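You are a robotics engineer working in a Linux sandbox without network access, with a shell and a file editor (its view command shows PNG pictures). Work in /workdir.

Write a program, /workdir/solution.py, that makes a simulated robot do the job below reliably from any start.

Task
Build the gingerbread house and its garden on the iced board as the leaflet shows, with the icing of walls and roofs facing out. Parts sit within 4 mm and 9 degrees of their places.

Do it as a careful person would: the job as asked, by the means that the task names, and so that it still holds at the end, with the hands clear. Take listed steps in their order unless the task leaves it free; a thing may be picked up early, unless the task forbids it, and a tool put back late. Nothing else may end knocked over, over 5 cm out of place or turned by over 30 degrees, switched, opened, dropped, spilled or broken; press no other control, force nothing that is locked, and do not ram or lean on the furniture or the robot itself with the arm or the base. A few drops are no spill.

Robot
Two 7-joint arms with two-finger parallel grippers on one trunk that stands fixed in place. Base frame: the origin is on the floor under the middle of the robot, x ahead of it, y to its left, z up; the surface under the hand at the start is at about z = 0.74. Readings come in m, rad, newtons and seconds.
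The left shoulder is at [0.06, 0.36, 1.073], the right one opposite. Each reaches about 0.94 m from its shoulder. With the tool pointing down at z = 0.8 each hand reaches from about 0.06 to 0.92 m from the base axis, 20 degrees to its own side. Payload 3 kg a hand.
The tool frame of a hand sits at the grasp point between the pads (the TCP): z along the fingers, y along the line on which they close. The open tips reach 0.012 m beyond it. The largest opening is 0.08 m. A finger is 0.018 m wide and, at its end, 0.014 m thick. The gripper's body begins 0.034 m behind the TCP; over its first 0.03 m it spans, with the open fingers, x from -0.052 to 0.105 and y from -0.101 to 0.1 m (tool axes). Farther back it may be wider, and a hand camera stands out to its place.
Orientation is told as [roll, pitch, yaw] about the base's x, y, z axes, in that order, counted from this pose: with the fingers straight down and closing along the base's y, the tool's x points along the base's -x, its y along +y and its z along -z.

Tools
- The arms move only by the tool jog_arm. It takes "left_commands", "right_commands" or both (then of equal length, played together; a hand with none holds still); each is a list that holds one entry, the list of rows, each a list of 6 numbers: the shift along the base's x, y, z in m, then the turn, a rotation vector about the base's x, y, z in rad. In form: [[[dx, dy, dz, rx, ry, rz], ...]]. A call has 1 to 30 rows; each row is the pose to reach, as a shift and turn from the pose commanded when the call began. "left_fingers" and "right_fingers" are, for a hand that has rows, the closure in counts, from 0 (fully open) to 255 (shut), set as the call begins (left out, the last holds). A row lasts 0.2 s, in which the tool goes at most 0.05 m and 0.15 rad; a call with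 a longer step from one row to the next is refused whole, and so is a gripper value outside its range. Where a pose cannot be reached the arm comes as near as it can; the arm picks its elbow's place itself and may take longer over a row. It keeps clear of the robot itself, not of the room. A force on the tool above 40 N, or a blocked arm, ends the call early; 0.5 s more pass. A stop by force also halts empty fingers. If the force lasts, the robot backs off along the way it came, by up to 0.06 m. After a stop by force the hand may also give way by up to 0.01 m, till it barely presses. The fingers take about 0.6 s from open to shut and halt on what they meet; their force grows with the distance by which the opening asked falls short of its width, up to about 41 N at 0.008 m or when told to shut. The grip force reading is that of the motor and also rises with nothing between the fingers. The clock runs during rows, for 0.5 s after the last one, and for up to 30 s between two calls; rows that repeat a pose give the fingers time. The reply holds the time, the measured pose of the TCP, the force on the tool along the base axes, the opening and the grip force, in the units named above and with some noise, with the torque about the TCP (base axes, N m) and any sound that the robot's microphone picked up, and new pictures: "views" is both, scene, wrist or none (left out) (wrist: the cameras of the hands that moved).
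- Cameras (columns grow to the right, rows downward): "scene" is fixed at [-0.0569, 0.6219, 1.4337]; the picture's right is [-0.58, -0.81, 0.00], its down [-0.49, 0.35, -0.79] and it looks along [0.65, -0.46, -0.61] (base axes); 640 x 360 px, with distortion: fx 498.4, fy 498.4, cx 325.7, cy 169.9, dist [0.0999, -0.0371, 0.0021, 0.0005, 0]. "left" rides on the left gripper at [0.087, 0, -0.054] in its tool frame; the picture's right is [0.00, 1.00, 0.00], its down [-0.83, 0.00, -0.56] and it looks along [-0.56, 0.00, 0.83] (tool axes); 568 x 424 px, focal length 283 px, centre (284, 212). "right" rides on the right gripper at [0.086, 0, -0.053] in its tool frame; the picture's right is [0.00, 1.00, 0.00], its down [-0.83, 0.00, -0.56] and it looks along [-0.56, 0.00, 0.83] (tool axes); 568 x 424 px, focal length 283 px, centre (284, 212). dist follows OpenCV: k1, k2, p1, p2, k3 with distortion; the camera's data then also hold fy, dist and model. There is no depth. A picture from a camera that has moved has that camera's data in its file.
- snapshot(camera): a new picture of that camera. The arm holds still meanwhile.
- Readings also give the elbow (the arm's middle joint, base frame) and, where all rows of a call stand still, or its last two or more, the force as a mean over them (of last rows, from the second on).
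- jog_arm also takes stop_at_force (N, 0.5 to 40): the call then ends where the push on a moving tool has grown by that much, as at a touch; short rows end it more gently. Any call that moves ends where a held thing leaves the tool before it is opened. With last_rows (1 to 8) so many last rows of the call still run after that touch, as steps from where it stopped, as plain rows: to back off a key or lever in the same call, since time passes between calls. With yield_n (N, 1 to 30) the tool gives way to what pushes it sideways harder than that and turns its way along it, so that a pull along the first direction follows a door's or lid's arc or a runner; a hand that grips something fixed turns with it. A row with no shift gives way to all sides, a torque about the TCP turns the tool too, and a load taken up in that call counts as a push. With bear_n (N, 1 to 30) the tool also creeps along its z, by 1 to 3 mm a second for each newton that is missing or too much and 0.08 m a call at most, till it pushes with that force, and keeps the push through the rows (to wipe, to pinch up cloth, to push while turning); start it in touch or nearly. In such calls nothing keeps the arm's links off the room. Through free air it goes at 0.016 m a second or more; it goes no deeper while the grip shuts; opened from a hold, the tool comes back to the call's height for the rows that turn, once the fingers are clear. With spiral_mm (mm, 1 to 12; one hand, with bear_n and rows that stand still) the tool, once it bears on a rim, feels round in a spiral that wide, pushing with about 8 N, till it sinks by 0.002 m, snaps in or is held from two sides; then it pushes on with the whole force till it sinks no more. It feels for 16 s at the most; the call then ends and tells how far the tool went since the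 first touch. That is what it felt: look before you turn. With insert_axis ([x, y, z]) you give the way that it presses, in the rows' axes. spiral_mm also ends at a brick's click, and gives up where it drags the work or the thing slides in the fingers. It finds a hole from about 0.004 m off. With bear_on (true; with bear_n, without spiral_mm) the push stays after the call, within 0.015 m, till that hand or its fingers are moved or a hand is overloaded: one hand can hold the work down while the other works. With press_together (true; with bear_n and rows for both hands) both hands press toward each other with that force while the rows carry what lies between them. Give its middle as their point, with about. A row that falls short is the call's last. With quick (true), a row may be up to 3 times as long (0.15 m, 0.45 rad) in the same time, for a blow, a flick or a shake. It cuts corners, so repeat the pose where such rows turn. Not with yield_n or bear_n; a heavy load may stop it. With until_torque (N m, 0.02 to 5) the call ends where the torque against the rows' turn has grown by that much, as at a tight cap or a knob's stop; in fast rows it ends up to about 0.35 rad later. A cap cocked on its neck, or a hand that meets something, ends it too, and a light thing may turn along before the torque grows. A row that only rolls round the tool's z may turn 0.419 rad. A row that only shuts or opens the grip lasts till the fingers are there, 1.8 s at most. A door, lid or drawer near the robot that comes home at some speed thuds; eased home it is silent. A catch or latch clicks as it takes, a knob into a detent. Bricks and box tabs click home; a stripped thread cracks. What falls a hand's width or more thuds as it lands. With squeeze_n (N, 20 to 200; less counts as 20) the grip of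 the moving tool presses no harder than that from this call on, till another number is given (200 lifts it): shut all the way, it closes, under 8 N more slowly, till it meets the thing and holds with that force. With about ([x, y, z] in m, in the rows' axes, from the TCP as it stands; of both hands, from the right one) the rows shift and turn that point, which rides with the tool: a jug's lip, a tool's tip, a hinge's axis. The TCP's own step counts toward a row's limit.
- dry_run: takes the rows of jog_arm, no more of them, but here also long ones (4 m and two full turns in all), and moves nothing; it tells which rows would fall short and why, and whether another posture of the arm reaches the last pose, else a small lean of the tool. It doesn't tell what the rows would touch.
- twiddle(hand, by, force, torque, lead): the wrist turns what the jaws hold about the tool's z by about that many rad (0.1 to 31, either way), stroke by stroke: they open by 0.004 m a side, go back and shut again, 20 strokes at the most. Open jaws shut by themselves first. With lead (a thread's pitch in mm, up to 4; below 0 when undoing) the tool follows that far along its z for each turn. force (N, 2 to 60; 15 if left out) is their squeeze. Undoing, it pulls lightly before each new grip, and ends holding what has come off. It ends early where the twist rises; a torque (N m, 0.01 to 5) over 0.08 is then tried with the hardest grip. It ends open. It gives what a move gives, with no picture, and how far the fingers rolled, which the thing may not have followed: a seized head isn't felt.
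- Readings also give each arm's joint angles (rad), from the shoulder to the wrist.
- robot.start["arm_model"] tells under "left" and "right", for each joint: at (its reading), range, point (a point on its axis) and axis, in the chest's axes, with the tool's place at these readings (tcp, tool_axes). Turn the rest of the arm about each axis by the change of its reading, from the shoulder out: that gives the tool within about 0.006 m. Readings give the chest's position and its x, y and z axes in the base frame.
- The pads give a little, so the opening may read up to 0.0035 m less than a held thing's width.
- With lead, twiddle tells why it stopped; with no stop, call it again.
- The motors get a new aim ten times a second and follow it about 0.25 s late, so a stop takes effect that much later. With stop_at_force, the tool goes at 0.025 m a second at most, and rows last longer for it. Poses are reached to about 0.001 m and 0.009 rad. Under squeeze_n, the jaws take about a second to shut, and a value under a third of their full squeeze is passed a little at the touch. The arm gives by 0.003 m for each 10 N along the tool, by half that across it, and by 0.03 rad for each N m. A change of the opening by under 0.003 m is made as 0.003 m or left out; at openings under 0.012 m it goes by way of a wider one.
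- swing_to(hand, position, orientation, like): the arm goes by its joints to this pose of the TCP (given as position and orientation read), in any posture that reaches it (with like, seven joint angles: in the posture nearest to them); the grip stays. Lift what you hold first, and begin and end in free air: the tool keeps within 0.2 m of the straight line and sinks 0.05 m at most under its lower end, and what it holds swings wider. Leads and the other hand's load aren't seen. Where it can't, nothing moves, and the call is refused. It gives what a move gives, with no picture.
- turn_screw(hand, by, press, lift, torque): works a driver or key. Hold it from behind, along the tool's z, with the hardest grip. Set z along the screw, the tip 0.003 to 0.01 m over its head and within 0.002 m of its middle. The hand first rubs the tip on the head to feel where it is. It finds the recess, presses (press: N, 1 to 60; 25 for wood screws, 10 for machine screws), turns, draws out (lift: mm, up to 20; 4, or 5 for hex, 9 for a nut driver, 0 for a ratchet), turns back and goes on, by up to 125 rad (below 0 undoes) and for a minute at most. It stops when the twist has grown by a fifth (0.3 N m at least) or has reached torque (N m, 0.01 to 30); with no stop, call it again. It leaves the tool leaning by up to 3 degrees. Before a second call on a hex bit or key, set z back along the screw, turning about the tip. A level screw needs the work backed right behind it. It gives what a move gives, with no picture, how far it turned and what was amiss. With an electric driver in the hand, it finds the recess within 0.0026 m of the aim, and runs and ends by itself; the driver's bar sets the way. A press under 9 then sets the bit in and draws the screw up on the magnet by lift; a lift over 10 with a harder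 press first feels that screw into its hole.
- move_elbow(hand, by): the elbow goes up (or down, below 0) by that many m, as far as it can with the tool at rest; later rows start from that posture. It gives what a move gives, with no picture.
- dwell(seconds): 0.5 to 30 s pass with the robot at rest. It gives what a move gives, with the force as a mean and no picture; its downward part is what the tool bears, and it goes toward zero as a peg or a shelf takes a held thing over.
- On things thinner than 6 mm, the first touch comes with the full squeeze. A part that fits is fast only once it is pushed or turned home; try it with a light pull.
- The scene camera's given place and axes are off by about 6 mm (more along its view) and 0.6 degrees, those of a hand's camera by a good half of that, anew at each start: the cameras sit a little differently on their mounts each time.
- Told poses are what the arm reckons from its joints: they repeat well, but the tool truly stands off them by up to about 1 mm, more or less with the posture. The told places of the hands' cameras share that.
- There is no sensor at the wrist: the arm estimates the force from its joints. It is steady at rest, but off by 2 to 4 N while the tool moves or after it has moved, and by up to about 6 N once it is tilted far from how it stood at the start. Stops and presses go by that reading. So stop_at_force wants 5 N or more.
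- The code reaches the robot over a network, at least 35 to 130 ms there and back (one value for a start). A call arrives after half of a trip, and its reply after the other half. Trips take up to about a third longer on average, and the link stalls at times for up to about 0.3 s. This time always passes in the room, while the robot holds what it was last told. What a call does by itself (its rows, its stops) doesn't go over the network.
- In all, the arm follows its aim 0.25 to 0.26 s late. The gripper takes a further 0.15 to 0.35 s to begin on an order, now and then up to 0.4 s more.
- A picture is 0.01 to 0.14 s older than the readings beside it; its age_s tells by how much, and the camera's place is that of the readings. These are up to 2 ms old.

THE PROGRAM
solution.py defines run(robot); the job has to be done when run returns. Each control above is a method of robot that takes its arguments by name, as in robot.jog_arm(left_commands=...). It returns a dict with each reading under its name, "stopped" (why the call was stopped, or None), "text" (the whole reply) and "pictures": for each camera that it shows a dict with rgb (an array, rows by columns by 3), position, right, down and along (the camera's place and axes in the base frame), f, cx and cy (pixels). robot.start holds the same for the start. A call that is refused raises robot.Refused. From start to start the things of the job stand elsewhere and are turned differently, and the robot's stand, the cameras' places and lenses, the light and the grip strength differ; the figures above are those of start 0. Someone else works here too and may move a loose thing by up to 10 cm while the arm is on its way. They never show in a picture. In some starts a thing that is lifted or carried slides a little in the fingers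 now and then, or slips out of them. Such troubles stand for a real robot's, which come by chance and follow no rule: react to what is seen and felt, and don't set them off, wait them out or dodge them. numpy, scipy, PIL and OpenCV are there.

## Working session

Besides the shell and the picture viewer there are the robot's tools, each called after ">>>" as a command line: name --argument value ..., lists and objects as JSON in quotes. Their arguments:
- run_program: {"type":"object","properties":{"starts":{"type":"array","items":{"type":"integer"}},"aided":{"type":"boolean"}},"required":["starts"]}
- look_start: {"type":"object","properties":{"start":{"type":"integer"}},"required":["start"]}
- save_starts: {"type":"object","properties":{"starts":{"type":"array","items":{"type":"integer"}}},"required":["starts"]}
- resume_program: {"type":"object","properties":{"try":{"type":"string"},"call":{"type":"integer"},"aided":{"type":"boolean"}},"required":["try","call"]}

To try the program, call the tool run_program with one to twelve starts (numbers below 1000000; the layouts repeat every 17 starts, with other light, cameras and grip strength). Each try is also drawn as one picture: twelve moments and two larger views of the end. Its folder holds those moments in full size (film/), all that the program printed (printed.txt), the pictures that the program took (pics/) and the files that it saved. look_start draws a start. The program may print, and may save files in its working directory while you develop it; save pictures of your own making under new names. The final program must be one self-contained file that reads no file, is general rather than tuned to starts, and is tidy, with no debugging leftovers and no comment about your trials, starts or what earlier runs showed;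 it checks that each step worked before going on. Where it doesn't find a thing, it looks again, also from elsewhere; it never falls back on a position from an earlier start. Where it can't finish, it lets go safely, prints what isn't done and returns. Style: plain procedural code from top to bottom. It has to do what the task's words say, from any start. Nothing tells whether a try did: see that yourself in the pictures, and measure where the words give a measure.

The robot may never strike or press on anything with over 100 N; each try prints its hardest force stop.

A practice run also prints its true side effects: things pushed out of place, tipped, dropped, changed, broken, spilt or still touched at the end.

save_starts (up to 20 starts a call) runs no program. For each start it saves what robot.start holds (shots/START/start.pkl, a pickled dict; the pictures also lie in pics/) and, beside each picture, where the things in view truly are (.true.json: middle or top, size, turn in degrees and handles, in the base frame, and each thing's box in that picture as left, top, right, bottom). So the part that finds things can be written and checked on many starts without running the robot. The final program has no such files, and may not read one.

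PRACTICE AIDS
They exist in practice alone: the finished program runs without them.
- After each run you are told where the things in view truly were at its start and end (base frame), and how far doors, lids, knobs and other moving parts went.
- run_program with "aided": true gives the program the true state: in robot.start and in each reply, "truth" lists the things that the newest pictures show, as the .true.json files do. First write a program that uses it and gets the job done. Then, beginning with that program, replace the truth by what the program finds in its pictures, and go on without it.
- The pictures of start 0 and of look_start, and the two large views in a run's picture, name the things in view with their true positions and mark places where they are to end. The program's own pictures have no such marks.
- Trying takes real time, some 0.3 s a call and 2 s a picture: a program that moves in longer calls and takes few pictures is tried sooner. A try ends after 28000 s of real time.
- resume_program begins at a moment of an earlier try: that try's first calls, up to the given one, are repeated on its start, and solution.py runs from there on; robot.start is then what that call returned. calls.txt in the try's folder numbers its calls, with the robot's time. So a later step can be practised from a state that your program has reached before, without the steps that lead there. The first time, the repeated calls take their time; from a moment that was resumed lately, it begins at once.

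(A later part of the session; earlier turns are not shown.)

```bash
cd /workdir && cat src/g_plan.py
```

```text
# ---------------------------------------------------------------------------------------------------
# Choosing grips. A grip is the tool's pose in the part's frame. A stop is a pose of the part in which
# it is taken up or let go. A hold is a hand with a grip, at a stop.
# ---------------------------------------------------------------------------------------------------

STAND_OFF = 55 * MM               # how far back along the fingers a hand waits and looks before it grips
SPARE = 12 * MM                   # how much wider than the part the fingers open to take it
RELEASE = 7 * MM                  # and to let it go
HOVER = 20 * MM                   # how far a carried part stays above the height from which it goes straight down
AWKWARD = 6                       # the cost from which a part is rather set down and taken anew
PAD = np.stack(np.meshgrid(np.linspace(-8, 8, 7), 0, np.linspace(-5, 10, 7)), -1).reshape(-1, 3) * MM


def tool_frames(closing):
    """The tool's rotations that close along this line, one for each way of coming at it."""
    first = unit(np.cross(closing, (0, 1, 0) if abs(closing[1]) < 0.9 else (1, 0, 0)))
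    for angle in np.arange(0, 360, 15) * DEG:
        z = np.cos(angle) * first + np.sin(angle) * np.cross(closing, first)
        for y in (closing, -closing):
            yield np.c_[np.cross(y, z), y, z]


def face_grips(shape):
    """Grips on a plate's two faces, with their widths and costs."""
    solid = shape["solids"][0]
    for rotation in tool_frames(np.array([0.0, 1.0, 0.0])):
        local = (shape["skin"] - shape["middle"]) @ rotation
        for side in np.arange(-7, 8) * 9 * MM:
            strip = local[np.abs(local[:, 0] - side) < 6 * MM, 2]
            for depth in (2, 7, 13, 20) if len(strip) else ():
                grip = frame(rotation, shape["middle"] + rotation @ (side, 0, strip.min() + depth * MM))
                cover = np.mean(outline_distance(solid, carry(grip, PAD)) < 0)
                if cover > 0.4:
                    yield grip, 6 * MM, 1.5 * (1 - cover) ** 2 + 0.025 * max(13 - depth, 0) + 10 * abs(grip[0, 3])


def pinch_grips(shape):
    """Grips on the shape's pinches, with their widths and costs."""
    for a, b in np.array(shape["pinches"]) * MM:
        on_rim = abs(a[1]) < MM and shape["box"][1, 1] < 4 * MM
        for rotation in tool_frames(unit(b - a)):
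            depths = [(0, 3), (0, -1), (0, -4.5)] + [(-5, -5), (5, -5)] * (not on_rim)
            if on_rim and abs(rotation[1, 2]) > 0.6:
                slant = rotation[1, 0] * np.sign(rotation[1, 2])
                lowest = 10.5 * abs(rotation[1, 2]) + 9 * abs(slant)
                side = -6 * np.sign(slant) * (abs(slant) > 0.1)
                depths.append((side, (2.1 - lowest - side * slant) / abs(rotation[1, 2])))
            for side, depth in depths:
                grip = frame(rotation, (a + b) / 2 + rotation @ (side, 0, depth) * MM)
                lever = np.linalg.norm(np.cross((a + b) / 2 - shape["middle"], rotation[:, 1]))
                cost = 0.8 * on_rim + 0.07 * (3 - depth) + 0.05 * abs(side) + (60 if is_round(shape) else 6) * lever
                yield grip, np.linalg.norm(b - a), cost


def pad_inset(points):
    """How far points in the tool's frame lie inside the outline of the pads."""
    return np.minimum(9 * MM - np.abs(points[:, 0]), 8.25 * MM - np.abs(points[:, 2] - 2.5 * MM))


def pad_width(shape, grip):
    """How wide the shape is between the pads."""
    local = carry(inverse(grip), shape["skin"])
    return np.ptp(local[pad_inset(local) > 0, 1])


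def only_pads_touch(shape, grip, width):
    """Whether the hand can come into this grip, and touches the shape there with its pads only."""
    own = gather(-1, [(shape["skin"], 0)])
    return (boxes_clearance(own, grip @ shift(z=1.2 * MM), hand_boxes(width + 2 * MM), MM) > 0.25 * MM
            and boxes_clearance(own, grip @ shift(z=-12 * MM), hand_boxes(width + SPARE), 2 * MM) > MM)


def grips_of(shape):
    """All grips in which the shape sits squarely between the pads."""
    if "grips" not in shape:
        options = list(pinch_grips(shape)) + (list(face_grips(shape)) if shape["plate"] else [])
        shape["grips"] = [SimpleNamespace(grip=grip, width=pad_width(shape, grip) if "soft" in shape else width, cost=cost)
                          for grip, width, cost in options if only_pads_touch(shape, grip, width)]
    return shape["grips"]


def make_stop(rest, rise, spare, cost=0, up=UP, drag=(0, 0, 0), fall=0, lean=0):
    """A stop. A part may be let go a little over the pose in which it comes to rest, and leaning."""
    return SimpleNamespace(pose=shifted(rest, fall * UP) @ turn(x=lean), rest=rest, rise=rise, up=up,
                           lift=(rise + HOVER) * up, spare=spare, cost=cost, drag=drag)


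def source_stops(job, part):
    """The poses in which the resting part can be taken. An upright plate may be tipped a little by the fingers."""
    pose, shape = part["pose"], part["shape"]
    rise = max([10 * MM] + [each["rise"] for each in STEPS if each["kind"] == part["kind"]
                            and np.linalg.norm((job.board["pose"] @ each["pose"] - pose)[:2, 3]) < 0.03])
    if is_round(shape):
        pose = pose @ turn(z=np.arctan2(-pose[2, 0], pose[2, 1]))
        return [make_stop(pose @ twin, rise, SPARE) for twin in shape["twins"]]
    if not (shape["plate"] and pose[2, 2] > 0.93 and pose[2, 3] < job.table + BOARD_HEIGHT - 4 * MM):
        return [make_stop(pose, rise, SPARE)]
    lean = np.arctan2(pose[2, 1], pose[2, 2])
    stops = []
    for angle in np.array([0, -5, 5, -9, 9]) * DEG:
        tipped, change = pose @ turn(x=angle - lean), abs(angle - lean)
        spare = SPARE + 2 * change * shape["box"][1, 2]
        stops.append(make_stop(tipped, rise, spare, 0.1 * abs(angle) / DEG + 0.02 * change / DEG, tipped[:3, 2]))
    return stops


def dragged_stops(job, part, around):
    """The poses to which a closing finger can slide a part that lies free, and in which it is then taken."""
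    shape, stops = part["shape"], []
    lines = np.unique(np.round([unit(np.subtract(b, a)) for a, b in shape["pinches"]], 3), axis=0)
    for stop in source_stops(job, part) if not is_racked(job, part) else ():
        for line in [line for line in lines @ stop.pose[:3, :3].T if abs(line[2]) < 0.1]:
            for length in np.array([-24, -12, 12, 24]) * MM:
                drag = length * unit(line * (1, 1, 0))
                pose = shifted(stop.pose, drag)
                if boxes_clearance(around, shifted(pose, 2 * MM * UP), shape["box"][None]) > 1 * MM:
                    stops.append(make_stop(pose, stop.rise, SPARE + 2 * abs(length), 50 * abs(length), drag=drag))
    return stops


def goal_stops(shape, goal, rise):
    """The poses in which the part may be let go at its goal. A gumdrop may fall the last bit into its hole."""
    falls = (0, 2.5 * MM, 5 * MM) if is_round(shape) else (0,)
    return [make_stop(goal @ twin, rise - fall, RELEASE, 100 * fall + (k > 0 and shape["plate"]), fall=fall)
            for k, twin in enumerate(shape["twins"]) for fall in falls]


def table_spots(job, count):
    """Random places on the table, to both sides of the board."""
    spots = job.random.uniform((-0.14, 0.18, -BOARD_HEIGHT), (0.05, 0.45, -BOARD_HEIGHT), (count, 3))
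    spots[::2, 1] *= -1
    return carry(job.board["pose"], spots)


def half_foot(shape):
    return shape["corners"][shape["corners"][:, 2] < 8 * MM, 0].max()


def groove_stops(shape, grooves, around, cost):
    """Free places where a plate can stand in a groove. A groove is a pose on its floor, and its ends along x."""
    foot, poses = half_foot(shape), []
    for pose, (low, high) in grooves:
        count = np.ceil((high - low - 2 * foot) / 0.03 - 0.01).astype(int) + 1 if high - low > 2 * foot - 0.1 * MM else 0
        poses += [pose @ shift(x=along) @ facing for along in np.linspace(low + foot, high - foot, count)
                  for facing in (np.eye(4), ABOUT_FACE)]
    body = shape["box"][None] + ((0, 0, 10 * MM), (0, 0, 0))
    return [make_stop(pose, SLOT_DEPTH, RELEASE, cost) for pose in poses
            if boxes_clearance(without_floor(around), pose, body) > 1.5 * MM]


def slot_stops(job, part, around):
    """The board's free slots in which a plate can stand for a moment, within reach of both hands."""
    slots = [(job.board["pose"] @ step["pose"], half_foot(SHAPES[step["kind"]]) * np.array([-1, 1]))
             for step in STEPS if SHAPES[step["kind"]]["plate"] and not step["rests_on"]]
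    return groove_stops(part["shape"], slots, around, 2) if part["shape"]["plate"] else []


def waiting_stops(job, part, around):
    """Free places off the board where the part can wait: in the racks for a plate, else on the table.

    A gumdrop that was taken lying can't be turned quite upright over the table. It is let go leaning, and rights itself."""
    shape = part["shape"]
    if shape["plate"]:
        racks = [(rack["pose"] @ shift(z=RACK_FLOOR), rack["shape"]["box"][:, 0] + (5 * MM, -5 * MM))
                 for rack in job.fixtures[2:]]
        return groove_stops(shape, racks, around, 0)
    rest = shape["rests"][0] @ shift(*-shape["middle"])
    poses = np.array([shift(*spot) @ turn(z=job.random.uniform(-np.pi, np.pi)) @ rest for spot in table_spots(job, 120)])
    poses[:, 2, 3] += job.table - lowest_corner(shape, poses)
    costs = [crowding(around, pose, shape) for pose in poses]
    releases = [(0, 0)] + [(3.2 * MM, lean * DEG) for lean in (-20, 20) if is_round(shape)]
    return [make_stop(poses[k], 0, RELEASE, costs[k] + 400 * fall, fall=fall, lean=lean)
            for k in np.argsort(costs)[:40] if costs[k] < 0.75 for fall, lean in releases]


def other_stops(job, part):
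    """The places where the part can wait, but for the one where it is."""
    return [stop for stop in waiting_stops(job, part, surroundings(job, [part]))
            if (np.array(gap_between(stop.rest, part["pose"])) > (0.03, 0.5)).any()]


def crowding(around, pose, shape):
    """From 0, for a shape in the open, to 1, for one that touches something."""
    return 1 - boxes_clearance(without_floor(around), pose, shape["box"][None], 60 * MM) / (60 * MM)


def without_floor(around):
    return SimpleNamespace(**{**vars(around), "table": -1})


def room_taken(job, hold, shape):
    """Points with margins that mark the room which a hold needs for its hand, its arm and its part."""
    arm, stop = job.arms[hold.hand], hold.stop
    tool = stop.pose @ hold.grip
    tools = np.array([tool, shifted(tool, stop.lift), tool @ shift(z=-STAND_OFF)])
    balls = link_balls(arm, solve_joints(arm, tools, np.tile(hold.joints, (3, 1)))[0])
    groups = [group for pose in tools for group in hand_points(pose, hold.width + stop.spare)]
    return groups + [(carry(shifted(stop.pose, stop.lift), shape["skin"]), 15 * MM), (balls.reshape(-1, 3), LINK_RADIUS)]


def near(around, point, radius):
    keep = np.linalg.norm(around.points - point, axis=1) < radius + around.margins
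    keep[0] = True
    return SimpleNamespace(points=around.points[keep], margins=around.margins[keep], table=around.table, slabs=around.slabs)


def stop_clearance(around, tool, width, stop):
    """The hand's clearance where it takes or leaves a part: on its way in and out, and while it lifts the part."""
    wide, shut = hand_boxes(width + stop.spare), hand_boxes(width)
    tests = [(tool @ shift(z=-back), wide) for back in (0, 12 * MM, 30 * MM, STAND_OFF)]
    tests += [(tool, hand_boxes(width + spare)) for spare in np.arange(SPARE, stop.spare - SPARE, 2 * SPARE)]
    tests += [(shifted(tool, stop.lift * share), shut) for share in (0.25, 0.6, 1)]
    least = np.inf
    for pose, boxes in tests:
        least = min(least, boxes_clearance(around, pose, boxes, 8 * MM))
        if least < -MM:
            break
    return least


def holds_at(job, hand, grips, stops, around, needed=0.6 * MM):
    """For each of the grips that serves at one of the stops, the best such hold, under the grip's number."""
    if not grips or not stops:
        return {}
    tools = (np.array([stop.pose for stop in stops])[:, None] @ np.array([each.grip for each in grips])).reshape(-1, 4, 4)
    at, number = np.divmod(np.arange(len(tools)), len(grips))
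    corners = placed_points(tools, box_corners(hand_boxes(0)))
    askew = np.linalg.norm(np.cross(np.array([stop.drag for stop in stops])[at], tools[:, :3, 1]), axis=1)
    opening = np.array([each.width for each in grips])[number] + np.array([stop.spare for stop in stops])[at]
    keep = np.flatnonzero((tools[:, 2, 2] < 0.1) & (corners[..., 2] > floor_height(job, corners) + needed).all(1)
                          & (askew < 2 * MM) & (opening < FULL_OPENING + SPARE / 2))
    cost, joints = np.full(len(tools), np.inf), np.zeros((len(tools), 7))
    joints[keep], strain = solve_joints(job.arms[hand], tools[keep])
    cost[keep] = np.array([stop.cost for stop in stops])[at[keep]] + 0.6 * strain + 0.7 * (1 + tools[keep, 2, 2])
    for moved in (tools @ shift(z=-STAND_OFF), shifted(tools, np.array([stop.lift for stop in stops])[at])):
        keep = np.flatnonzero(np.isfinite(cost))
        cost[keep] += 0.1 * solve_joints(job.arms[hand], moved[keep], joints[keep])[1]
    cost += setbacks_at(job, hand, tools, 15 * MM)
    zones = [near(around, stop.pose[:3, 3], 0.35) for stop in stops]
    balls = link_balls(job.arms[hand], joints)
    holds, tried = {}, np.zeros(len(grips), int)
    for k in np.argsort(cost)[:np.isfinite(cost).sum()]:
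        g, stop = number[k], stops[at[k]]
        if g in holds and (cost[k] + grips[g].cost > holds[g].cost or tried[g] > 4):
            continue
        gap = stop_clearance(zones[at[k]], tools[k], grips[g].width, stop)
        if gap > needed and links_clearance(zones[at[k]], balls[k]) > 5 * MM:
            tried[g] += 1
            total = cost[k] + grips[g].cost + 1.5 * (1 - gap / (8 * MM)) ** 3
            if g not in holds or total < holds[g].cost:
                holds[g] = SimpleNamespace(hand=hand, grip=grips[g].grip, width=grips[g].width, cost=total, stop=stop,
                                           joints=joints[k], gap=gap)
    return holds


def all_holds(job, grips, stops, around):
    return [hold for hand in HANDS for hold in holds_at(job, hand, grips, stops, around).values()]


def first_holds(job, part, around):
    """The holds in which the resting part can be taken."""
    grips = grips_of(part["shape"])
    return (all_holds(job, grips, source_stops(job, part), around)
            or all_holds(job, grips, dragged_stops(job, part, around), around))


def hands_fit_together(giver, taker):
    """Whether both hands have room on the part, also while the one comes and the other goes."""
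    if giver.grip[:3, 2] @ taker.grip[:3, 2] > 0.6:
        return False
    for still, moving in ((giver, taker), (taker, giver)):
        around = gather(-1, hand_points(still.grip, still.width + SPARE))
        boxes = hand_boxes(moving.width + SPARE)
        for back, needed in ((0, 3 * MM), (0.02, 3 * MM), (STAND_OFF, HANDS_APART + 3 * MM)):
            if boxes_clearance(around, moving.grip @ shift(z=-back), boxes, needed) < needed:
                return False
    return True


def find_meeting(job, part, giver, taker, around):
    """A pose of the part, low over a free place, at which it can pass from one hold to the other."""
    if not hands_fit_together(giver, taker):
        return None
    shape, count = part["shape"], 6000
    poses = np.tile(np.eye(4), (count, 1, 1))
    poses[:, :3, :3] = Rotation.from_quat(job.random.normal(size=(count, 4))).as_matrix()
    spots = carry(job.board["pose"], job.random.uniform((-0.11, -0.32, 0.04), (0, 0.32, 0.24), (count, 3)))
    poses = shifted(poses, spots) @ shift(*-shape["middle"])
    fingers = {hold.hand: (poses @ hold.grip)[:, :3, 2] for hold in (giver, taker)}
    keep = (np.maximum(fingers["left"][:, 2], fingers["right"][:, 2]) < 0.25) & (fingers["left"][:, 1] < fingers["right"][:, 1])
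    poses, spots = poses[keep], spots[keep]
    standing = around.points[around.points[:, 2] > job.table + BOARD_HEIGHT + 4 * MM][::20]
    crowd = np.exp(-np.sum((spots[:, None, :2] - standing[:, :2]) ** 2, 2) / 0.07 ** 2).max(1, initial=0)
    cost, balls = 4 * (spots[:, 2] - job.table) + crowd, {}
    for hold in (giver, taker):
        joints, strain = solve_joints(job.arms[hold.hand], poses @ hold.grip)
        cost += strain + 0.3 * (1 + fingers[hold.hand][keep, 2])
        cost += 0.3 * solve_joints(job.arms[hold.hand], poses @ hold.grip @ shift(z=-STAND_OFF), joints)[1]
        balls[hold.hand] = link_balls(job.arms[hold.hand], joints)
    for k in np.argsort(cost)[:min(np.isfinite(cost).sum(), 60)]:
        gaps = [boxes_clearance(around, poses[k], shape["box"][None])]
        for hold, other in ((giver, taker), (taker, giver)):
            tool = poses[k] @ hold.grip
            arm = gather(job.table, [(balls[other.hand][k], LINK_RADIUS + 20 * MM)])
            for zone in (around, arm):
                gaps += [boxes_clearance(zone, tool @ shift(z=-back), hand_boxes(FULL_OPENING)) for back in (0, STAND_OFF)]
                gaps.append(links_clearance(zone, balls[hold.hand][k]))
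        if min(gaps) > 20 * MM:
            return poses[k]
    return None


def varied(holds, count):
    """For each hand, that many of its cheapest holds. Those that differ clearly from cheaper ones come first."""
    kept = []
    for hand in HANDS:
        unlike, alike = [], []
        for hold in sorted((hold for hold in holds if hold.hand == hand), key=lambda each: each.cost):
            twin = any((np.abs(other.grip - hold.grip)[:3] < (0.3, 0.3, 0.3, 14 * MM)).all() for other in unlike[:count])
            (alike if twin else unlike).append(hold)
        kept += (unlike + alike)[:count]
    return kept


def carrying(job, starts, stops, around, needed=0.6 * MM):
    """The cheapest plan in which one of the holds takes the part to one of the stops, or None."""
    plans = []
    for hand in HANDS:
        own = [hold for hold in starts if hold.hand == hand]
        for number, last in holds_at(job, hand, own, stops, around, needed).items():
            plans.append(SimpleNamespace(first=own[number], last=last, cost=last.cost))
    return min(plans, key=lambda plan: plan.cost, default=None)


def by_way_of_a_rest(job, part, starts, ends, around):
    """The cheapest plan that sets the part down where one of the last holds can take it up, or None."""
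    plans = []
    for stop in waiting_stops(job, part, around) + slot_stops(job, part, around):
        plan = carrying(job, starts, [stop], around)
        again = plan and carrying(job, ends, source_stops(job, dict(part, pose=stop.rest)), around, 2 * MM)
        if again:
            plans.append((plan.cost + again.cost, plan))
    return min(plans, key=lambda pair: pair[0])[1] if plans else None


def by_passing(job, part, starts, ends, around):
    """The cheapest plan that passes the part from one of the first holds to one of the last, or None."""
    pairs = sorted(((a, b) for a in starts for b in ends if a.hand != b.hand), key=lambda pair: pair[0].cost + pair[1].cost)
    for giver, taker in pairs:
        meeting = find_meeting(job, part, giver, taker, around)
        if meeting is not None:
            return SimpleNamespace(first=giver, last=None, taker=taker, meeting=meeting)
    return None


def by_passing_twice(job, part, starts, ends, around):
    """A plan that passes the part to a hold from which it can be passed back to one of the last holds, or None."""
    for hand in HANDS:
        givers, takers = [[hold for hold in holds if hold.hand == hand][:12] for holds in (starts, ends)]
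        between = [SimpleNamespace(hand=OTHER[hand], **vars(each)) for each in grips_of(part["shape"])]
        for middle in varied(between, 200) if givers and takers else ():
            if any(hands_fit_together(giver, middle) for giver in givers) and by_passing(job, part, [middle], takers, around):
                plan = by_passing(job, part, givers, [middle], around)
                if plan:
                    return plan
    return None


def find_plan(job, part, stops, without=()):
    """The next leg of the part's way to one of the stops: a first hold, and a last hold or a meeting of the hands."""
    around = surroundings(job, [part, *without])
    grips = grips_of(part["shape"])
    starts = [SimpleNamespace(hand=hand, grip=inverse(job.in_hand[hand]), width=job.width[hand], cost=0)
              for hand in HANDS if job.held[hand] is part]
    needed = -0.5 * MM if starts else 0.6 * MM
    starts = starts or first_holds(job, part, around)
    direct = carrying(job, starts, stops, around, needed)
    if not starts or not stops or (direct and direct.cost < AWKWARD):
        return direct
    ends = varied(all_holds(job, grips, stops, around), 40)
    starts = varied(starts, 25)
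    return (by_way_of_a_rest(job, part, starts, ends, around) or direct or by_passing(job, part, starts, ends, around)
            or by_passing_twice(job, part, starts, ends, around))


def clearing_plan(job, part, stops, spare):
    """Where spare parts are in the part's way: one of them, and a plan that sets it aside. Else None twice."""
    places = np.array([middle_of(part)] + [stop.pose[:3, 3] for stop in stops[:1]])
    others = sorted(((np.linalg.norm(places - middle_of(other), axis=1).min(), k) for k, other in enumerate(spare)
                     if other is not part))
    others = [spare[k] for distance, k in others[:5] if distance < 0.25]
    for count in range(1, len(others) + 1):
        plan = find_plan(job, part, stops, others[:count])
        if plan is None:
            continue
        room = [group for hold in (plan.first, plan.last) if hasattr(hold, "stop")
                for group in room_taken(job, hold, part["shape"])]
        room = gather(-1, room)
        for other in sorted(others[:count], key=lambda each: boxes_clearance(room, each["pose"], each["shape"]["box"][None])):
            aside = [stop for stop in other_stops(job, other)
                     if boxes_clearance(room, stop.pose, other["shape"]["box"][None]) > 10 * MM]
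            plan = find_plan(job, other, aside)
            if plan:
                return other, plan
    return None, None
```

```bash
cd /workdir && cat src/i_track.py && sed -n 1,276p src/f_search.py
```

```text
# ---------------------------------------------------------------------------------------------------
# Keeping track of the parts
# ---------------------------------------------------------------------------------------------------

SEATED = 3 * MM, 6 * DEG          # how near its place a part has to be seen
WIDE_LOOKS = [(0.04, 0.33, 0, 45, 0.38), (-0.08, 0.36, 0, 80, 0.33), (0.05, 0.38, 75, 48, 0.35),
              (0.17, 0.33, 10, 80, 0.3), (0.07, 0.33, -75, 48, 0.36)]
WIDER_LOOKS = [(-0.1, 0.12, -20, 75, 0.3), (0.15, 0.12, -30, 65, 0.3), (0.1, 0.55, 40, 60, 0.33),
               (-0.1, 0.55, 40, 75, 0.33), (-0.02, 0.3, 130, 60, 0.3)]


def middle_of(part):
    return carry(part["pose"], part["shape"]["middle"])


def missing_parts(job):
    return [part for part in job.parts if part["pose"] is None]


def parts_near(job, point, radius):
    return [part for part in resting_parts(job) if np.linalg.norm(middle_of(part) - point) < radius + part["shape"]["radius"]]


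def nearest_twin(shape, pose, goal):
    """Of all poses that serve as the goal, the one that is turned most like the pose."""
    if is_round(shape):
        relative = inverse(goal) @ pose
        return goal @ turn(z=np.arctan2(relative[1, 0] - relative[0, 1], relative[0, 0] + relative[1, 1]))
    return min((goal @ twin for twin in shape["twins"]), key=lambda twin: gap_between(twin, pose)[1])


def misfit(shape, pose, goal):
    """How far a part's middle is from where it should be, and by what angle the part is turned."""
    centre = shift(*shape["middle"])
    return gap_between(pose @ centre, nearest_twin(shape, pose, goal) @ centre)


def part_in_place(job, step):
    for part in resting_parts(job):
        if part["kind"] == step["kind"]:
            distance, angle = misfit(part["shape"], part["pose"], job.board["pose"] @ step["pose"])
            if distance < SEATED[0] and angle < SEATED[1]:
                return part
    return None


def on_board(job, view):
    """The view with its camera set right by the board's edges, and the sag: how that moves the hand's tool."""
    spread = np.repeat([0.5 * MM, 0.001], 3)
    seen = fit_pose(BOARD, job.board["pose"], [in_scene(job, view, [job.board])], spread, (4, 3, 2, 2), view["camera"])[0]
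    change, tool = job.board["pose"] @ inverse(seen), view["told_tool"][:3, 3]
    return dict(view, camera=change @ view["camera"], sag=carry(change, tool) - tool)


def look_around(job, point, looks=((-70, 42), (0, 80), (15, 42), (90, 50)), distance=0.24):
    """Views of a point from several sides, by the free hands."""
    views = []
    for hand in [hand for hand in HANDS if not job.held[hand]]:
        if not job.held[OTHER[hand]]:
            park(job, OTHER[hand])
        views += [look_at(job, hand, point, SIDE[hand] * heading * DEG, dip * DEG, distance) for heading, dip in looks]
    return [on_board(job, view) for view in views if view]


def look_over_table(job, looks):
    """Views of the table on both sides of the board."""
    views = []
    for hand in [hand for hand in HANDS if not job.held[hand]]:
        for ahead, out, heading, dip, distance in looks:
            target = np.r_[job.board["pose"][:2, 3] + (ahead, SIDE[hand] * out), job.table + 0.02]
            views.append(look_at(job, hand, target, SIDE[hand] * heading * DEG, dip * DEG, distance))
        park(job, hand)
    return [view for view in views if view]


def fit_in_place(job, part, views):
    """The fit of a resting part at its pose, in the views that show it best."""
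    views = best_views([in_scene(job, view, [part]) for view in views], middle_of(part), 6)
    return max((judged_fit(part["shape"], part["pose"], views, np.repeat([spread * MM, spread * 0.015], 3), reaches)
                for spread, reaches in ((0.3, (2.5, 2, 2)), (1, (4, 3, 2, 2)))), key=lambda fit: fit.sureness)


def glance_over(job, views, doubt=0.12):
    """Notes the places of nearby parts that these views speak against, for a closer look."""
    for part in resting_parts(job):
        close = [view for view in views if np.linalg.norm(view["camera"][:3, 3] - middle_of(part)) < 0.36]
        fit = close and fit_in_place(job, part, close)
        if fit and fit.sureness < doubt and fit.evidence > 60:
            job.doubts += [middle_of(part)] * all(np.linalg.norm(middle_of(part) - place) > 0.08 for place in job.doubts)


def review(job, part, views, doubt):
    """Checks a resting part in views from all round. It gets a new pose if it has moved, and none if it is gone."""
    shape, pose, stayed = part["shape"], part["pose"], fit_in_place(job, part, views)
    if stayed.sureness > SURE and misfit(shape, stayed.pose, pose)[0] < 1.5 * MM or stayed.evidence < 40:
        return
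    starts = [stayed.pose] + [pose @ turn(x=angle * DEG) for angle in (-12, 12) if shape["plate"]]
    moved = max((refit(job, shape, start, stayed.views, [part]) for start in starts), key=lambda fit: fit.merit)
    if moved.sureness > max(SURE, stayed.sureness + 0.2) and moved.evidence > 0.7 * stayed.evidence:
        part["pose"] = settled(job, shape, moved.pose)
    elif stayed.sureness > SURE:
        part["pose"] = settled(job, shape, stayed.pose)
    elif stayed.sureness < doubt:
        part["pose"] = None


def search_near(job, point, views):
    """Looks for missing parts around a point, in views of it, and checks the other parts there."""
    hints = []
    for doubt, needed in ((0.1, SURE), (0.25, LIKELY)):
        for part in parts_near(job, point, 0.15):
            review(job, part, views, doubt)
        hints = search_missing(job, views, point, np.array([0.16, 0.16, 0.16]), needed)
    return hints


def find_parts(job, places=()):
    """Looks at the places, and then farther afield, till no part is missing."""
    places, looks = list(places), [WIDE_LOOKS, WIDER_LOOKS]
    for _ in range(10):
        if places:
            place = places.pop(0)
            hints = search_near(job, place, look_around(job, place))
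            places += [hint for hint in hints if np.linalg.norm(hint - place) > 0.05][:1]
        elif looks and missing_parts(job):
            job.overview += look_over_table(job, looks.pop(0))
            places = search_table(job)
        if not missing_parts(job):
            break
    job.overview = []


def search_table(job):
    return search_missing(job, job.overview, job.board["pose"][:3, 3] + (0.03, 0, 0), np.array([0.3, 0.7, 0.1]), SURE)


def survey(job):
    """Finds the board, the leaflet, the racks and all parts. The plates in the racks help to calibrate the cameras."""
    close = find_board(job)
    wide = look_over_table(job, WIDE_LOOKS)
    job.leaflet.update(pose=find_leaflet(job, close + wide[::len(WIDE_LOOKS)]), margin=3 * MM)
    job.overview = wide + close[::3]
    search_table(job)
    job.fixtures += racks_under(job, job.parts)
    calibrate(job, close + wide, [job.board] + [part for part in job.parts if is_racked(job, part)], (4, 3, 3, 2, 2, 2))
    for part in resting_parts(job):
        part["pose"] = settled(job, part["shape"], part["pose"])
    if missing_parts(job):
        find_parts(job, search_table(job))
    job.fixtures[2:] = racks_under(job, job.parts)
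    job.overview = []
# ---------------------------------------------------------------------------------------------------
# Finding the leaflet and the parts
# ---------------------------------------------------------------------------------------------------

FLIPS = [turn(x=np.pi), turn(y=np.pi), turn(y=np.pi / 2)]
RESTS = np.array([np.eye(4), turn(x=90 * DEG), turn(x=-90 * DEG), turn(y=90 * DEG), turn(y=-90 * DEG), turn(x=np.pi)])
RACK_FLOOR = 4 * MM
SURE, LIKELY = 0.55, 0.38         # shares of a part's edges that have to be seen


def find_leaflet(job, views):
    """The leaflet's pose, from the step between paper and table along its lower edge and sides."""
    rim = [((x, 0, 0), (0, 0, 1)) for x in np.linspace(-200, 200, 14)]
    rim += [((side * 210, 0, z), (-side, 0, 0)) for side in (1, -1) for z in (15, 35, 55)]
    points, inward = np.array(rim).transpose(1, 0, 2)
    views = [in_scene(job, view, [job.leaflet]) for view in views]
    middle, span = np.array([0.22, 0, 0]), np.array([0.12, 0.16, 40 * DEG])
    for count, step in ((12000, 9), (3000, 4), (2000, 2)):
        tries = middle + span * job.random.uniform(-1, 1, (count, 3))
        poses = np.tile(np.eye(4), (count, 1, 1))
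        poses[:, :3, :3] = Rotation.from_euler("z", tries[:, 2:]).as_matrix()
        poses[:, :3, 3] = np.c_[tries[:, :2], np.full(count, -BOARD_HEIGHT)]
        poses = job.board["pose"] @ poses @ LEAFLET_LEAN
        score = np.zeros(count)
        for view in views:
            (inner, seen), (outer, also) = [pixel_index(view, placed_points(poses, (points + s * step * inward) * MM))
                                            for s in (1, -1)]
            white = view["maps"]["white"].astype(np.int16)
            score += np.sum((white[inner] - white[outer]) * seen * also, 1)
        middle, span = tries[score.argmax()], np.array([0.1, 0.3, 0.25]) * span
    return poses[score.argmax()]


def placed_points(poses, points):
    return points.astype(np.float32) @ np.swapaxes(poses[:, :3, :3], 1, 2).astype(np.float32) \
        + poses[:, None, :3, 3].astype(np.float32)


def gain_at(view, colour, index, credit=0.2):
    """For these pixels: 1 where they have the colour, but only credit if a known thing accounts for it, else -1."""
    if colour not in view["gains"]:
        view["gains"][colour] = (cv2.morphologyEx(view["maps"][colour], cv2.MORPH_CLOSE, np.ones((5, 5), np.uint8)) & 254
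                                 | explained(view, colour))
    code = view["gains"][colour][index]
    return np.where(code & 1, 1 + credit, 2) * (code / 255) - 1


def surface_sample(shape, count):
    area = np.cumsum(shape["surface"][:, 6])
    picks = np.searchsorted(area, (np.arange(count) * 0.618034 % 1) * area[-1])
    return shape["surface"][picks], shape["surface_colours"][picks]


def colour_score(shape, poses, views, count, credit=0.2):
    """For each pose: how much of the shape lies on its own colours, and how much of it is in sight at all."""
    surface, colours = surface_sample(shape, count)
    points = placed_points(poses, surface[:, :3])
    score, seen = np.zeros((2, len(poses)))
    for view in views:
        to_eye = np.einsum("nji,nj->ni", poses[:, :3, :3], view["camera"][:3, 3] - poses[:, :3, 3]) - shape["middle"]
        index, visible = pixel_index(view, points)
        weight = np.maximum(unit(to_eye) @ surface[:, 3:6].T, 0) * visible
        for colour in set(colours):
            own = colours == colour
            score += np.sum(weight[:, own] * gain_at(view, colour, (index[0][:, own], index[1][:, own]), credit), 1)
        seen += weight.sum(1)
    return score / count, seen / count


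def best_views(views, point, count):
    """Those of the views that show the point from nearest."""
    cloud = point + 0.02 * np.vstack([np.eye(3), -np.eye(3)[:2], np.zeros((1, 3))])
    worth = [pixel_index(view, cloud)[1].mean() / np.linalg.norm(view["camera"][:3, 3] - point) for view in views]
    return [views[k] for k in np.argsort(worth)[::-1][:count] if worth[k] > 0] or views[:1]


def floor_height(job, points):
    local = carry(inverse(job.board["pose"]), points)
    return job.table + BOARD_HEIGHT * (np.abs(local[..., :2]) < BOARD["box"][1, :2]).all(-1)


def colour_cloud(job, colour, views, middle, span):
    """Points in a box on the table that have the colour in the views, with nothing known to account for it."""
    points = job.random.uniform(-1, 1, (int(5e5 * span[0] * span[1] * 4) + 30000, 3))
    points = np.c_[middle[:2] + points[:, :2] * span[:2], job.table + 3 * MM + points[:, 2] ** 2 * span[2]]
    score, seen = np.zeros((2, len(points)))
    for view in views:
        index, visible = pixel_index(view, points.astype(np.float32))
        score += gain_at(view, colour, index) * visible
        seen += visible
    return points[(score > 0.3 * seen) & (score > 1.1)]


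def lowest_corner(shape, poses):
    return (poses[:, 2, :3] @ shape["corners"].T).min(1) + poses[:, 2, 3]


def scatter(job, shape, cloud, count):
    """Random poses with their middles in the cloud. Most of them rest on a side, the others lean."""
    random = job.random
    poses = RESTS[random.choice(6, count, p=[0.4, 0.22, 0.22, 0.05, 0.05, 0.06])]
    leaning = random.random(count) < 0.3
    lean = Rotation.from_rotvec(random.normal(0, 0.5, (count, 3)) * leaning[:, None])
    poses[:, :3, :3] = (Rotation.from_euler("z", random.uniform(0, 2 * np.pi, (count, 1))) * lean).as_matrix() @ poses[:, :3, :3]
    middles = cloud[random.integers(len(cloud), size=count)]
    poses[:, :3, 3] = middles - poses[:, :3, :3] @ shape["middle"]
    above = lowest_corner(shape, poses) - floor_height(job, middles)
    poses[:, 2, 3] -= np.where(random.random(count) < 0.75, above, np.minimum(above, 0))
    return poses


def climb(job, shape, poses, views):
    """Lets each of the poses drift to a better colour score nearby."""
    random, count, brood = job.random, len(poses), 12
    for scale in np.geomspace(1, 0.15, 14):
        steps = random.normal(0, scale, (count, brood, 6)) * np.repeat([7 * MM, 0.2], 3)
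        steps[:, ::2, 2:5] = 0
        steps[:, 0] = 0
        tries = np.repeat(poses, brood, 0) @ shift(*shape["middle"])
        tries[:, :3, :3] = Rotation.from_rotvec(steps[..., 3:].reshape(-1, 3)).as_matrix() @ tries[:, :3, :3]
        tries = shifted(tries, steps[..., :3].reshape(-1, 3)) @ shift(*-shape["middle"])
        tries[:, 2, 3] += np.maximum(job.table - lowest_corner(shape, tries), 0)
        scores = colour_score(shape, tries, views, 90)[0].reshape(count, brood)
        poses = tries[np.arange(count) * brood + scores.argmax(1)]
    return poses, scores.max(1)


def distinct(shape, poses, scores, count, apart):
    """The best of the poses that put the shape's box in different places."""
    marks = placed_points(poses, np.array([shape["middle"], *[shape["middle"] + axis for axis in np.diag(shape["box"][1] - shape["middle"])]]))
    marks[:, 1:] = np.abs(marks[:, 1:] - marks[:, :1])
    order, kept = np.argsort(-scores)[:40 * count], []
    while len(order) and len(kept) < count:
        kept.append(order[0])
        order = order[np.abs(marks[order] - marks[order[0]]).max((1, 2)) > apart]
    return poses[kept]


def judged_fit(shape, pose, views, spread, reaches, credit=0.7, **options):
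    """A fit, with how sure it is by edges and colours, and its merit against other fits in the same views."""
    pose, share, evidence = fit_pose(shape, pose, views, spread, reaches, **options)
    score, seen = colour_score(shape, pose[None], views, 600, credit)
    colour = step_up(score[0] / (seen[0] + 0.01), -0.4, 0.3)
    return SimpleNamespace(pose=pose, sureness=share * colour, colour=colour, views=views, evidence=evidence,
                           merit=share * colour * max(score[0], 0.01) * shape["surface"][:, 6].sum())


def tracked_fit(job, shape, pose, views, spread, about, tries):
    """Fits a part that has most likely stayed at the pose. A fit farther off, by about spread, has to be clearly better."""
    stayed = judged_fit(shape, pose, views, np.minimum(spread, np.repeat([0.25 * MM, 0.003], 3)), (2.5, 2, 2),
                        about=about, creases=True)
    fits = []
    while len(fits) < tries and max(fit.sureness for fit in fits + [stayed]) < (0.88, 0.75, 0.75, 0.75, SURE)[min(len(fits), 4)]:
        start = about @ from_twist(job.random.normal(size=6) * spread * min(len(fits) / 6, 1.5)) @ inverse(about) @ pose
        fits.append(judged_fit(shape, start, views, spread, (9, 7, 5, 4, 3, 2, 2, 2), about=about, creases=True))
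    moved = max(fits, key=lambda fit: fit.sureness * fit.merit, default=stayed)
    return moved if moved.sureness > stayed.sureness + 0.08 and moved.merit > stayed.merit else stayed


def is_doubtful(fit):
    """Whether the views speak against a fit. Few edges may stand out where a part is seen against its like."""
    return fit.sureness < 0.3 if fit.evidence > 40 else fit.colour < 0.4


def settled(job, shape, pose):
    """The pose of a resting part, set level and onto the floor under it where it is nearly so."""
    middle = carry(pose, shape["middle"])
    axis = np.abs(pose[2, :3]).argmax()
    level = turn(*np.cross(pose[:3, axis] * np.sign(pose[2, axis]), UP))
    level = shift(*middle) @ level @ shift(*-middle) @ pose
    if np.linalg.norm(carry(level, shape["corners"]) - carry(pose, shape["corners"]), axis=1).max() > 2.5 * MM:
        return pose
    floors = job.table + np.array([0, BOARD_HEIGHT - SLOT_DEPTH, BOARD_HEIGHT] + [RACK_FLOOR] * shape["plate"])
    fall = min(floors - lowest_corner(shape, level[None])[0], key=abs)
    return shifted(level, fall * UP * (abs(fall) < 2 * MM))


def intrusion(job, shape, pose, without):
    """The share of the shape's skin that would lie inside the table or inside other things."""
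    skin, middle = carry(pose, shape["skin"][::2]), carry(pose, shape["middle"])
    inside = skin[:, 2] < job.table - 2.5 * MM
    for thing in standing_things(job):
        reach = shape["radius"] + thing["shape"]["radius"]
        if not among(thing, without) and np.linalg.norm(middle_of(thing) - middle) < reach:
            inside |= distance_from(thing["shape"], thing["pose"], skin) < -2 * MM
    return inside.mean()


def refit(job, shape, pose, views, without=()):
    """Fits a resting part from a rough pose. A fit counts for little where the part has no room, or is barely in sight."""
    fit = judged_fit(shape, pose, views, np.repeat([6 * MM, 0.12], 3), (7, 7, 5, 4, 3, 2, 2, 2), credit=0.2)
    trust = (1 - 0.8 * step_up(intrusion(job, shape, fit.pose, without), 0.02, 0.1)) * step_up(fit.evidence, 10, 70)
    fit.sureness, fit.merit = fit.sureness * trust, fit.merit * trust
    return fit


def icing_forward(shape, pose, views):
    """Evidence that a plate's icing lies on its -y face (above 0) or on its other face (below 0)."""
    solid = shape["solids"][0]
    grid = np.stack(np.meshgrid(*[np.arange(solid["low"][k], solid["high"][k], 1.3 * MM) for k in range(3)]), -1)[0]
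    grid = grid[outline_distance(solid, grid) < -2.5 * MM]
    evidence = 0
    for view in views:
        to_eye = unit(carry(inverse(pose), view["camera"][:3, 3]) - shape["middle"])
        index, visible = pixel_index(view, carry(pose, grid * (1, -np.sign(to_eye[1]), 1)))
        if visible.sum() > 50 and abs(to_eye[1]) > 0.3:
            blue = view["image"][index][visible, 2] + 8
            iced = np.mean(blue > 1.8 * np.median(blue))
            evidence -= to_eye[1] * visible.mean() * np.clip(iced / 0.03 - 1, -1, 1)
    return evidence


def search(job, shape, views, middle, span):
    """The best fit of the shape in a box on the table, or None if its colour is not there."""
    cloud = colour_cloud(job, shape["colour"], views, middle, span)
    if len(cloud) < 2:
        return None
    poses = scatter(job, shape, cloud, int(np.clip(12 * len(cloud), 3000, 16000)))
    poses = distinct(shape, poses, colour_score(shape, poses, views, 36)[0], 50, 12 * MM)
    poses = distinct(shape, *climb(job, shape, poses, views), 6, 8 * MM)
    fits = [refit(job, shape, pose, best_views(views, carry(pose, shape["middle"]), 6)) for pose in poses]
    best = max(fits, key=lambda fit: fit.sureness * fit.merit)
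    centre = shift(*shape["middle"])
    flipped = climb(job, shape, np.array([best.pose @ centre @ flip @ inverse(centre) for flip in FLIPS]), best.views)[0]
    return max([best] + [refit(job, shape, pose, best.views) for pose in (best.pose, *flipped)], key=lambda fit: fit.merit)


def likeliest_part(job, part, fit):
    """Among the missing parts that look alike, the one that fits best where this one was found, with its fit."""
    best = part, fit
    for rival in job.parts:
        shape = rival["shape"]
        if (rival["pose"] is None and shape is not part["shape"] and shape["colour"] == part["shape"]["colour"]
                and 0.7 < shape["radius"] / part["shape"]["radius"] < 1.45):
            starts = np.array([fit.pose, fit.pose @ shift(*part["shape"]["middle"] - shape["middle"])])
            for start in (fit.pose, *climb(job, shape, starts, fit.views)[0]):
                other = refit(job, shape, start, fit.views)
                if other.merit > best[1].merit:
                    best = rival, other
    return best


def search_missing(job, views, middle, span, needed):
    """Looks for the parts without a pose, the large ones first. Gives the places of finds that were not sure enough."""
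    hints, seen = [], None
    for part in sorted(job.parts, key=lambda each: -each["shape"]["surface"][:, 6].sum()):
        while part["pose"] is None:
            seen = seen or [in_scene(job, view) for view in views]
            fit = search(job, part["shape"], seen, middle, span)
            if fit is None or fit.sureness < needed:
                hints += [carry(fit.pose, part["shape"]["middle"])] if fit and fit.sureness > 0.1 else []
                break
            found, fit = likeliest_part(job, part, fit)
            turned = found["shape"]["plate"] and icing_forward(found["shape"], fit.pose, seen) < 0
            found["pose"] = settled(job, found["shape"], fit.pose) @ turn(z=np.pi * turned)
            seen = None
    return hints


def is_racked(job, part):
    return (part["pose"] is not None and part["shape"]["plate"] and part["pose"][2, 2] > 0.95
            and 1.5 * MM < part["pose"][2, 3] - job.table < 8 * MM)


def racks_under(job, parts):
    """The racks: one runs under each row of upright plates that stand a little above the table."""
    racked = [part for part in parts if is_racked(job, part)]
    racks = []
    for part in sorted(racked, key=lambda each: -each["shape"]["box"][1, 0]):
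        pose = shift(*part["pose"][:2, 3], job.table) @ turn(z=heading_of(part["pose"]))
        row = [other for other in racked if (np.abs(carry(inverse(pose), other["pose"][:3, 3])[:2]) < (0.17, 0.01)).all()]
        if among(part, row):
            ends = np.concatenate([carry(inverse(pose) @ other["pose"], other["shape"]["corners"])[:, 0] for other in row])
            racks.append(dict(shape=rack_shape(ends.min() / MM - 6, ends.max() / MM + 6), pose=pose))
            racked = [other for other in racked if not among(other, row)]
    return racks
```

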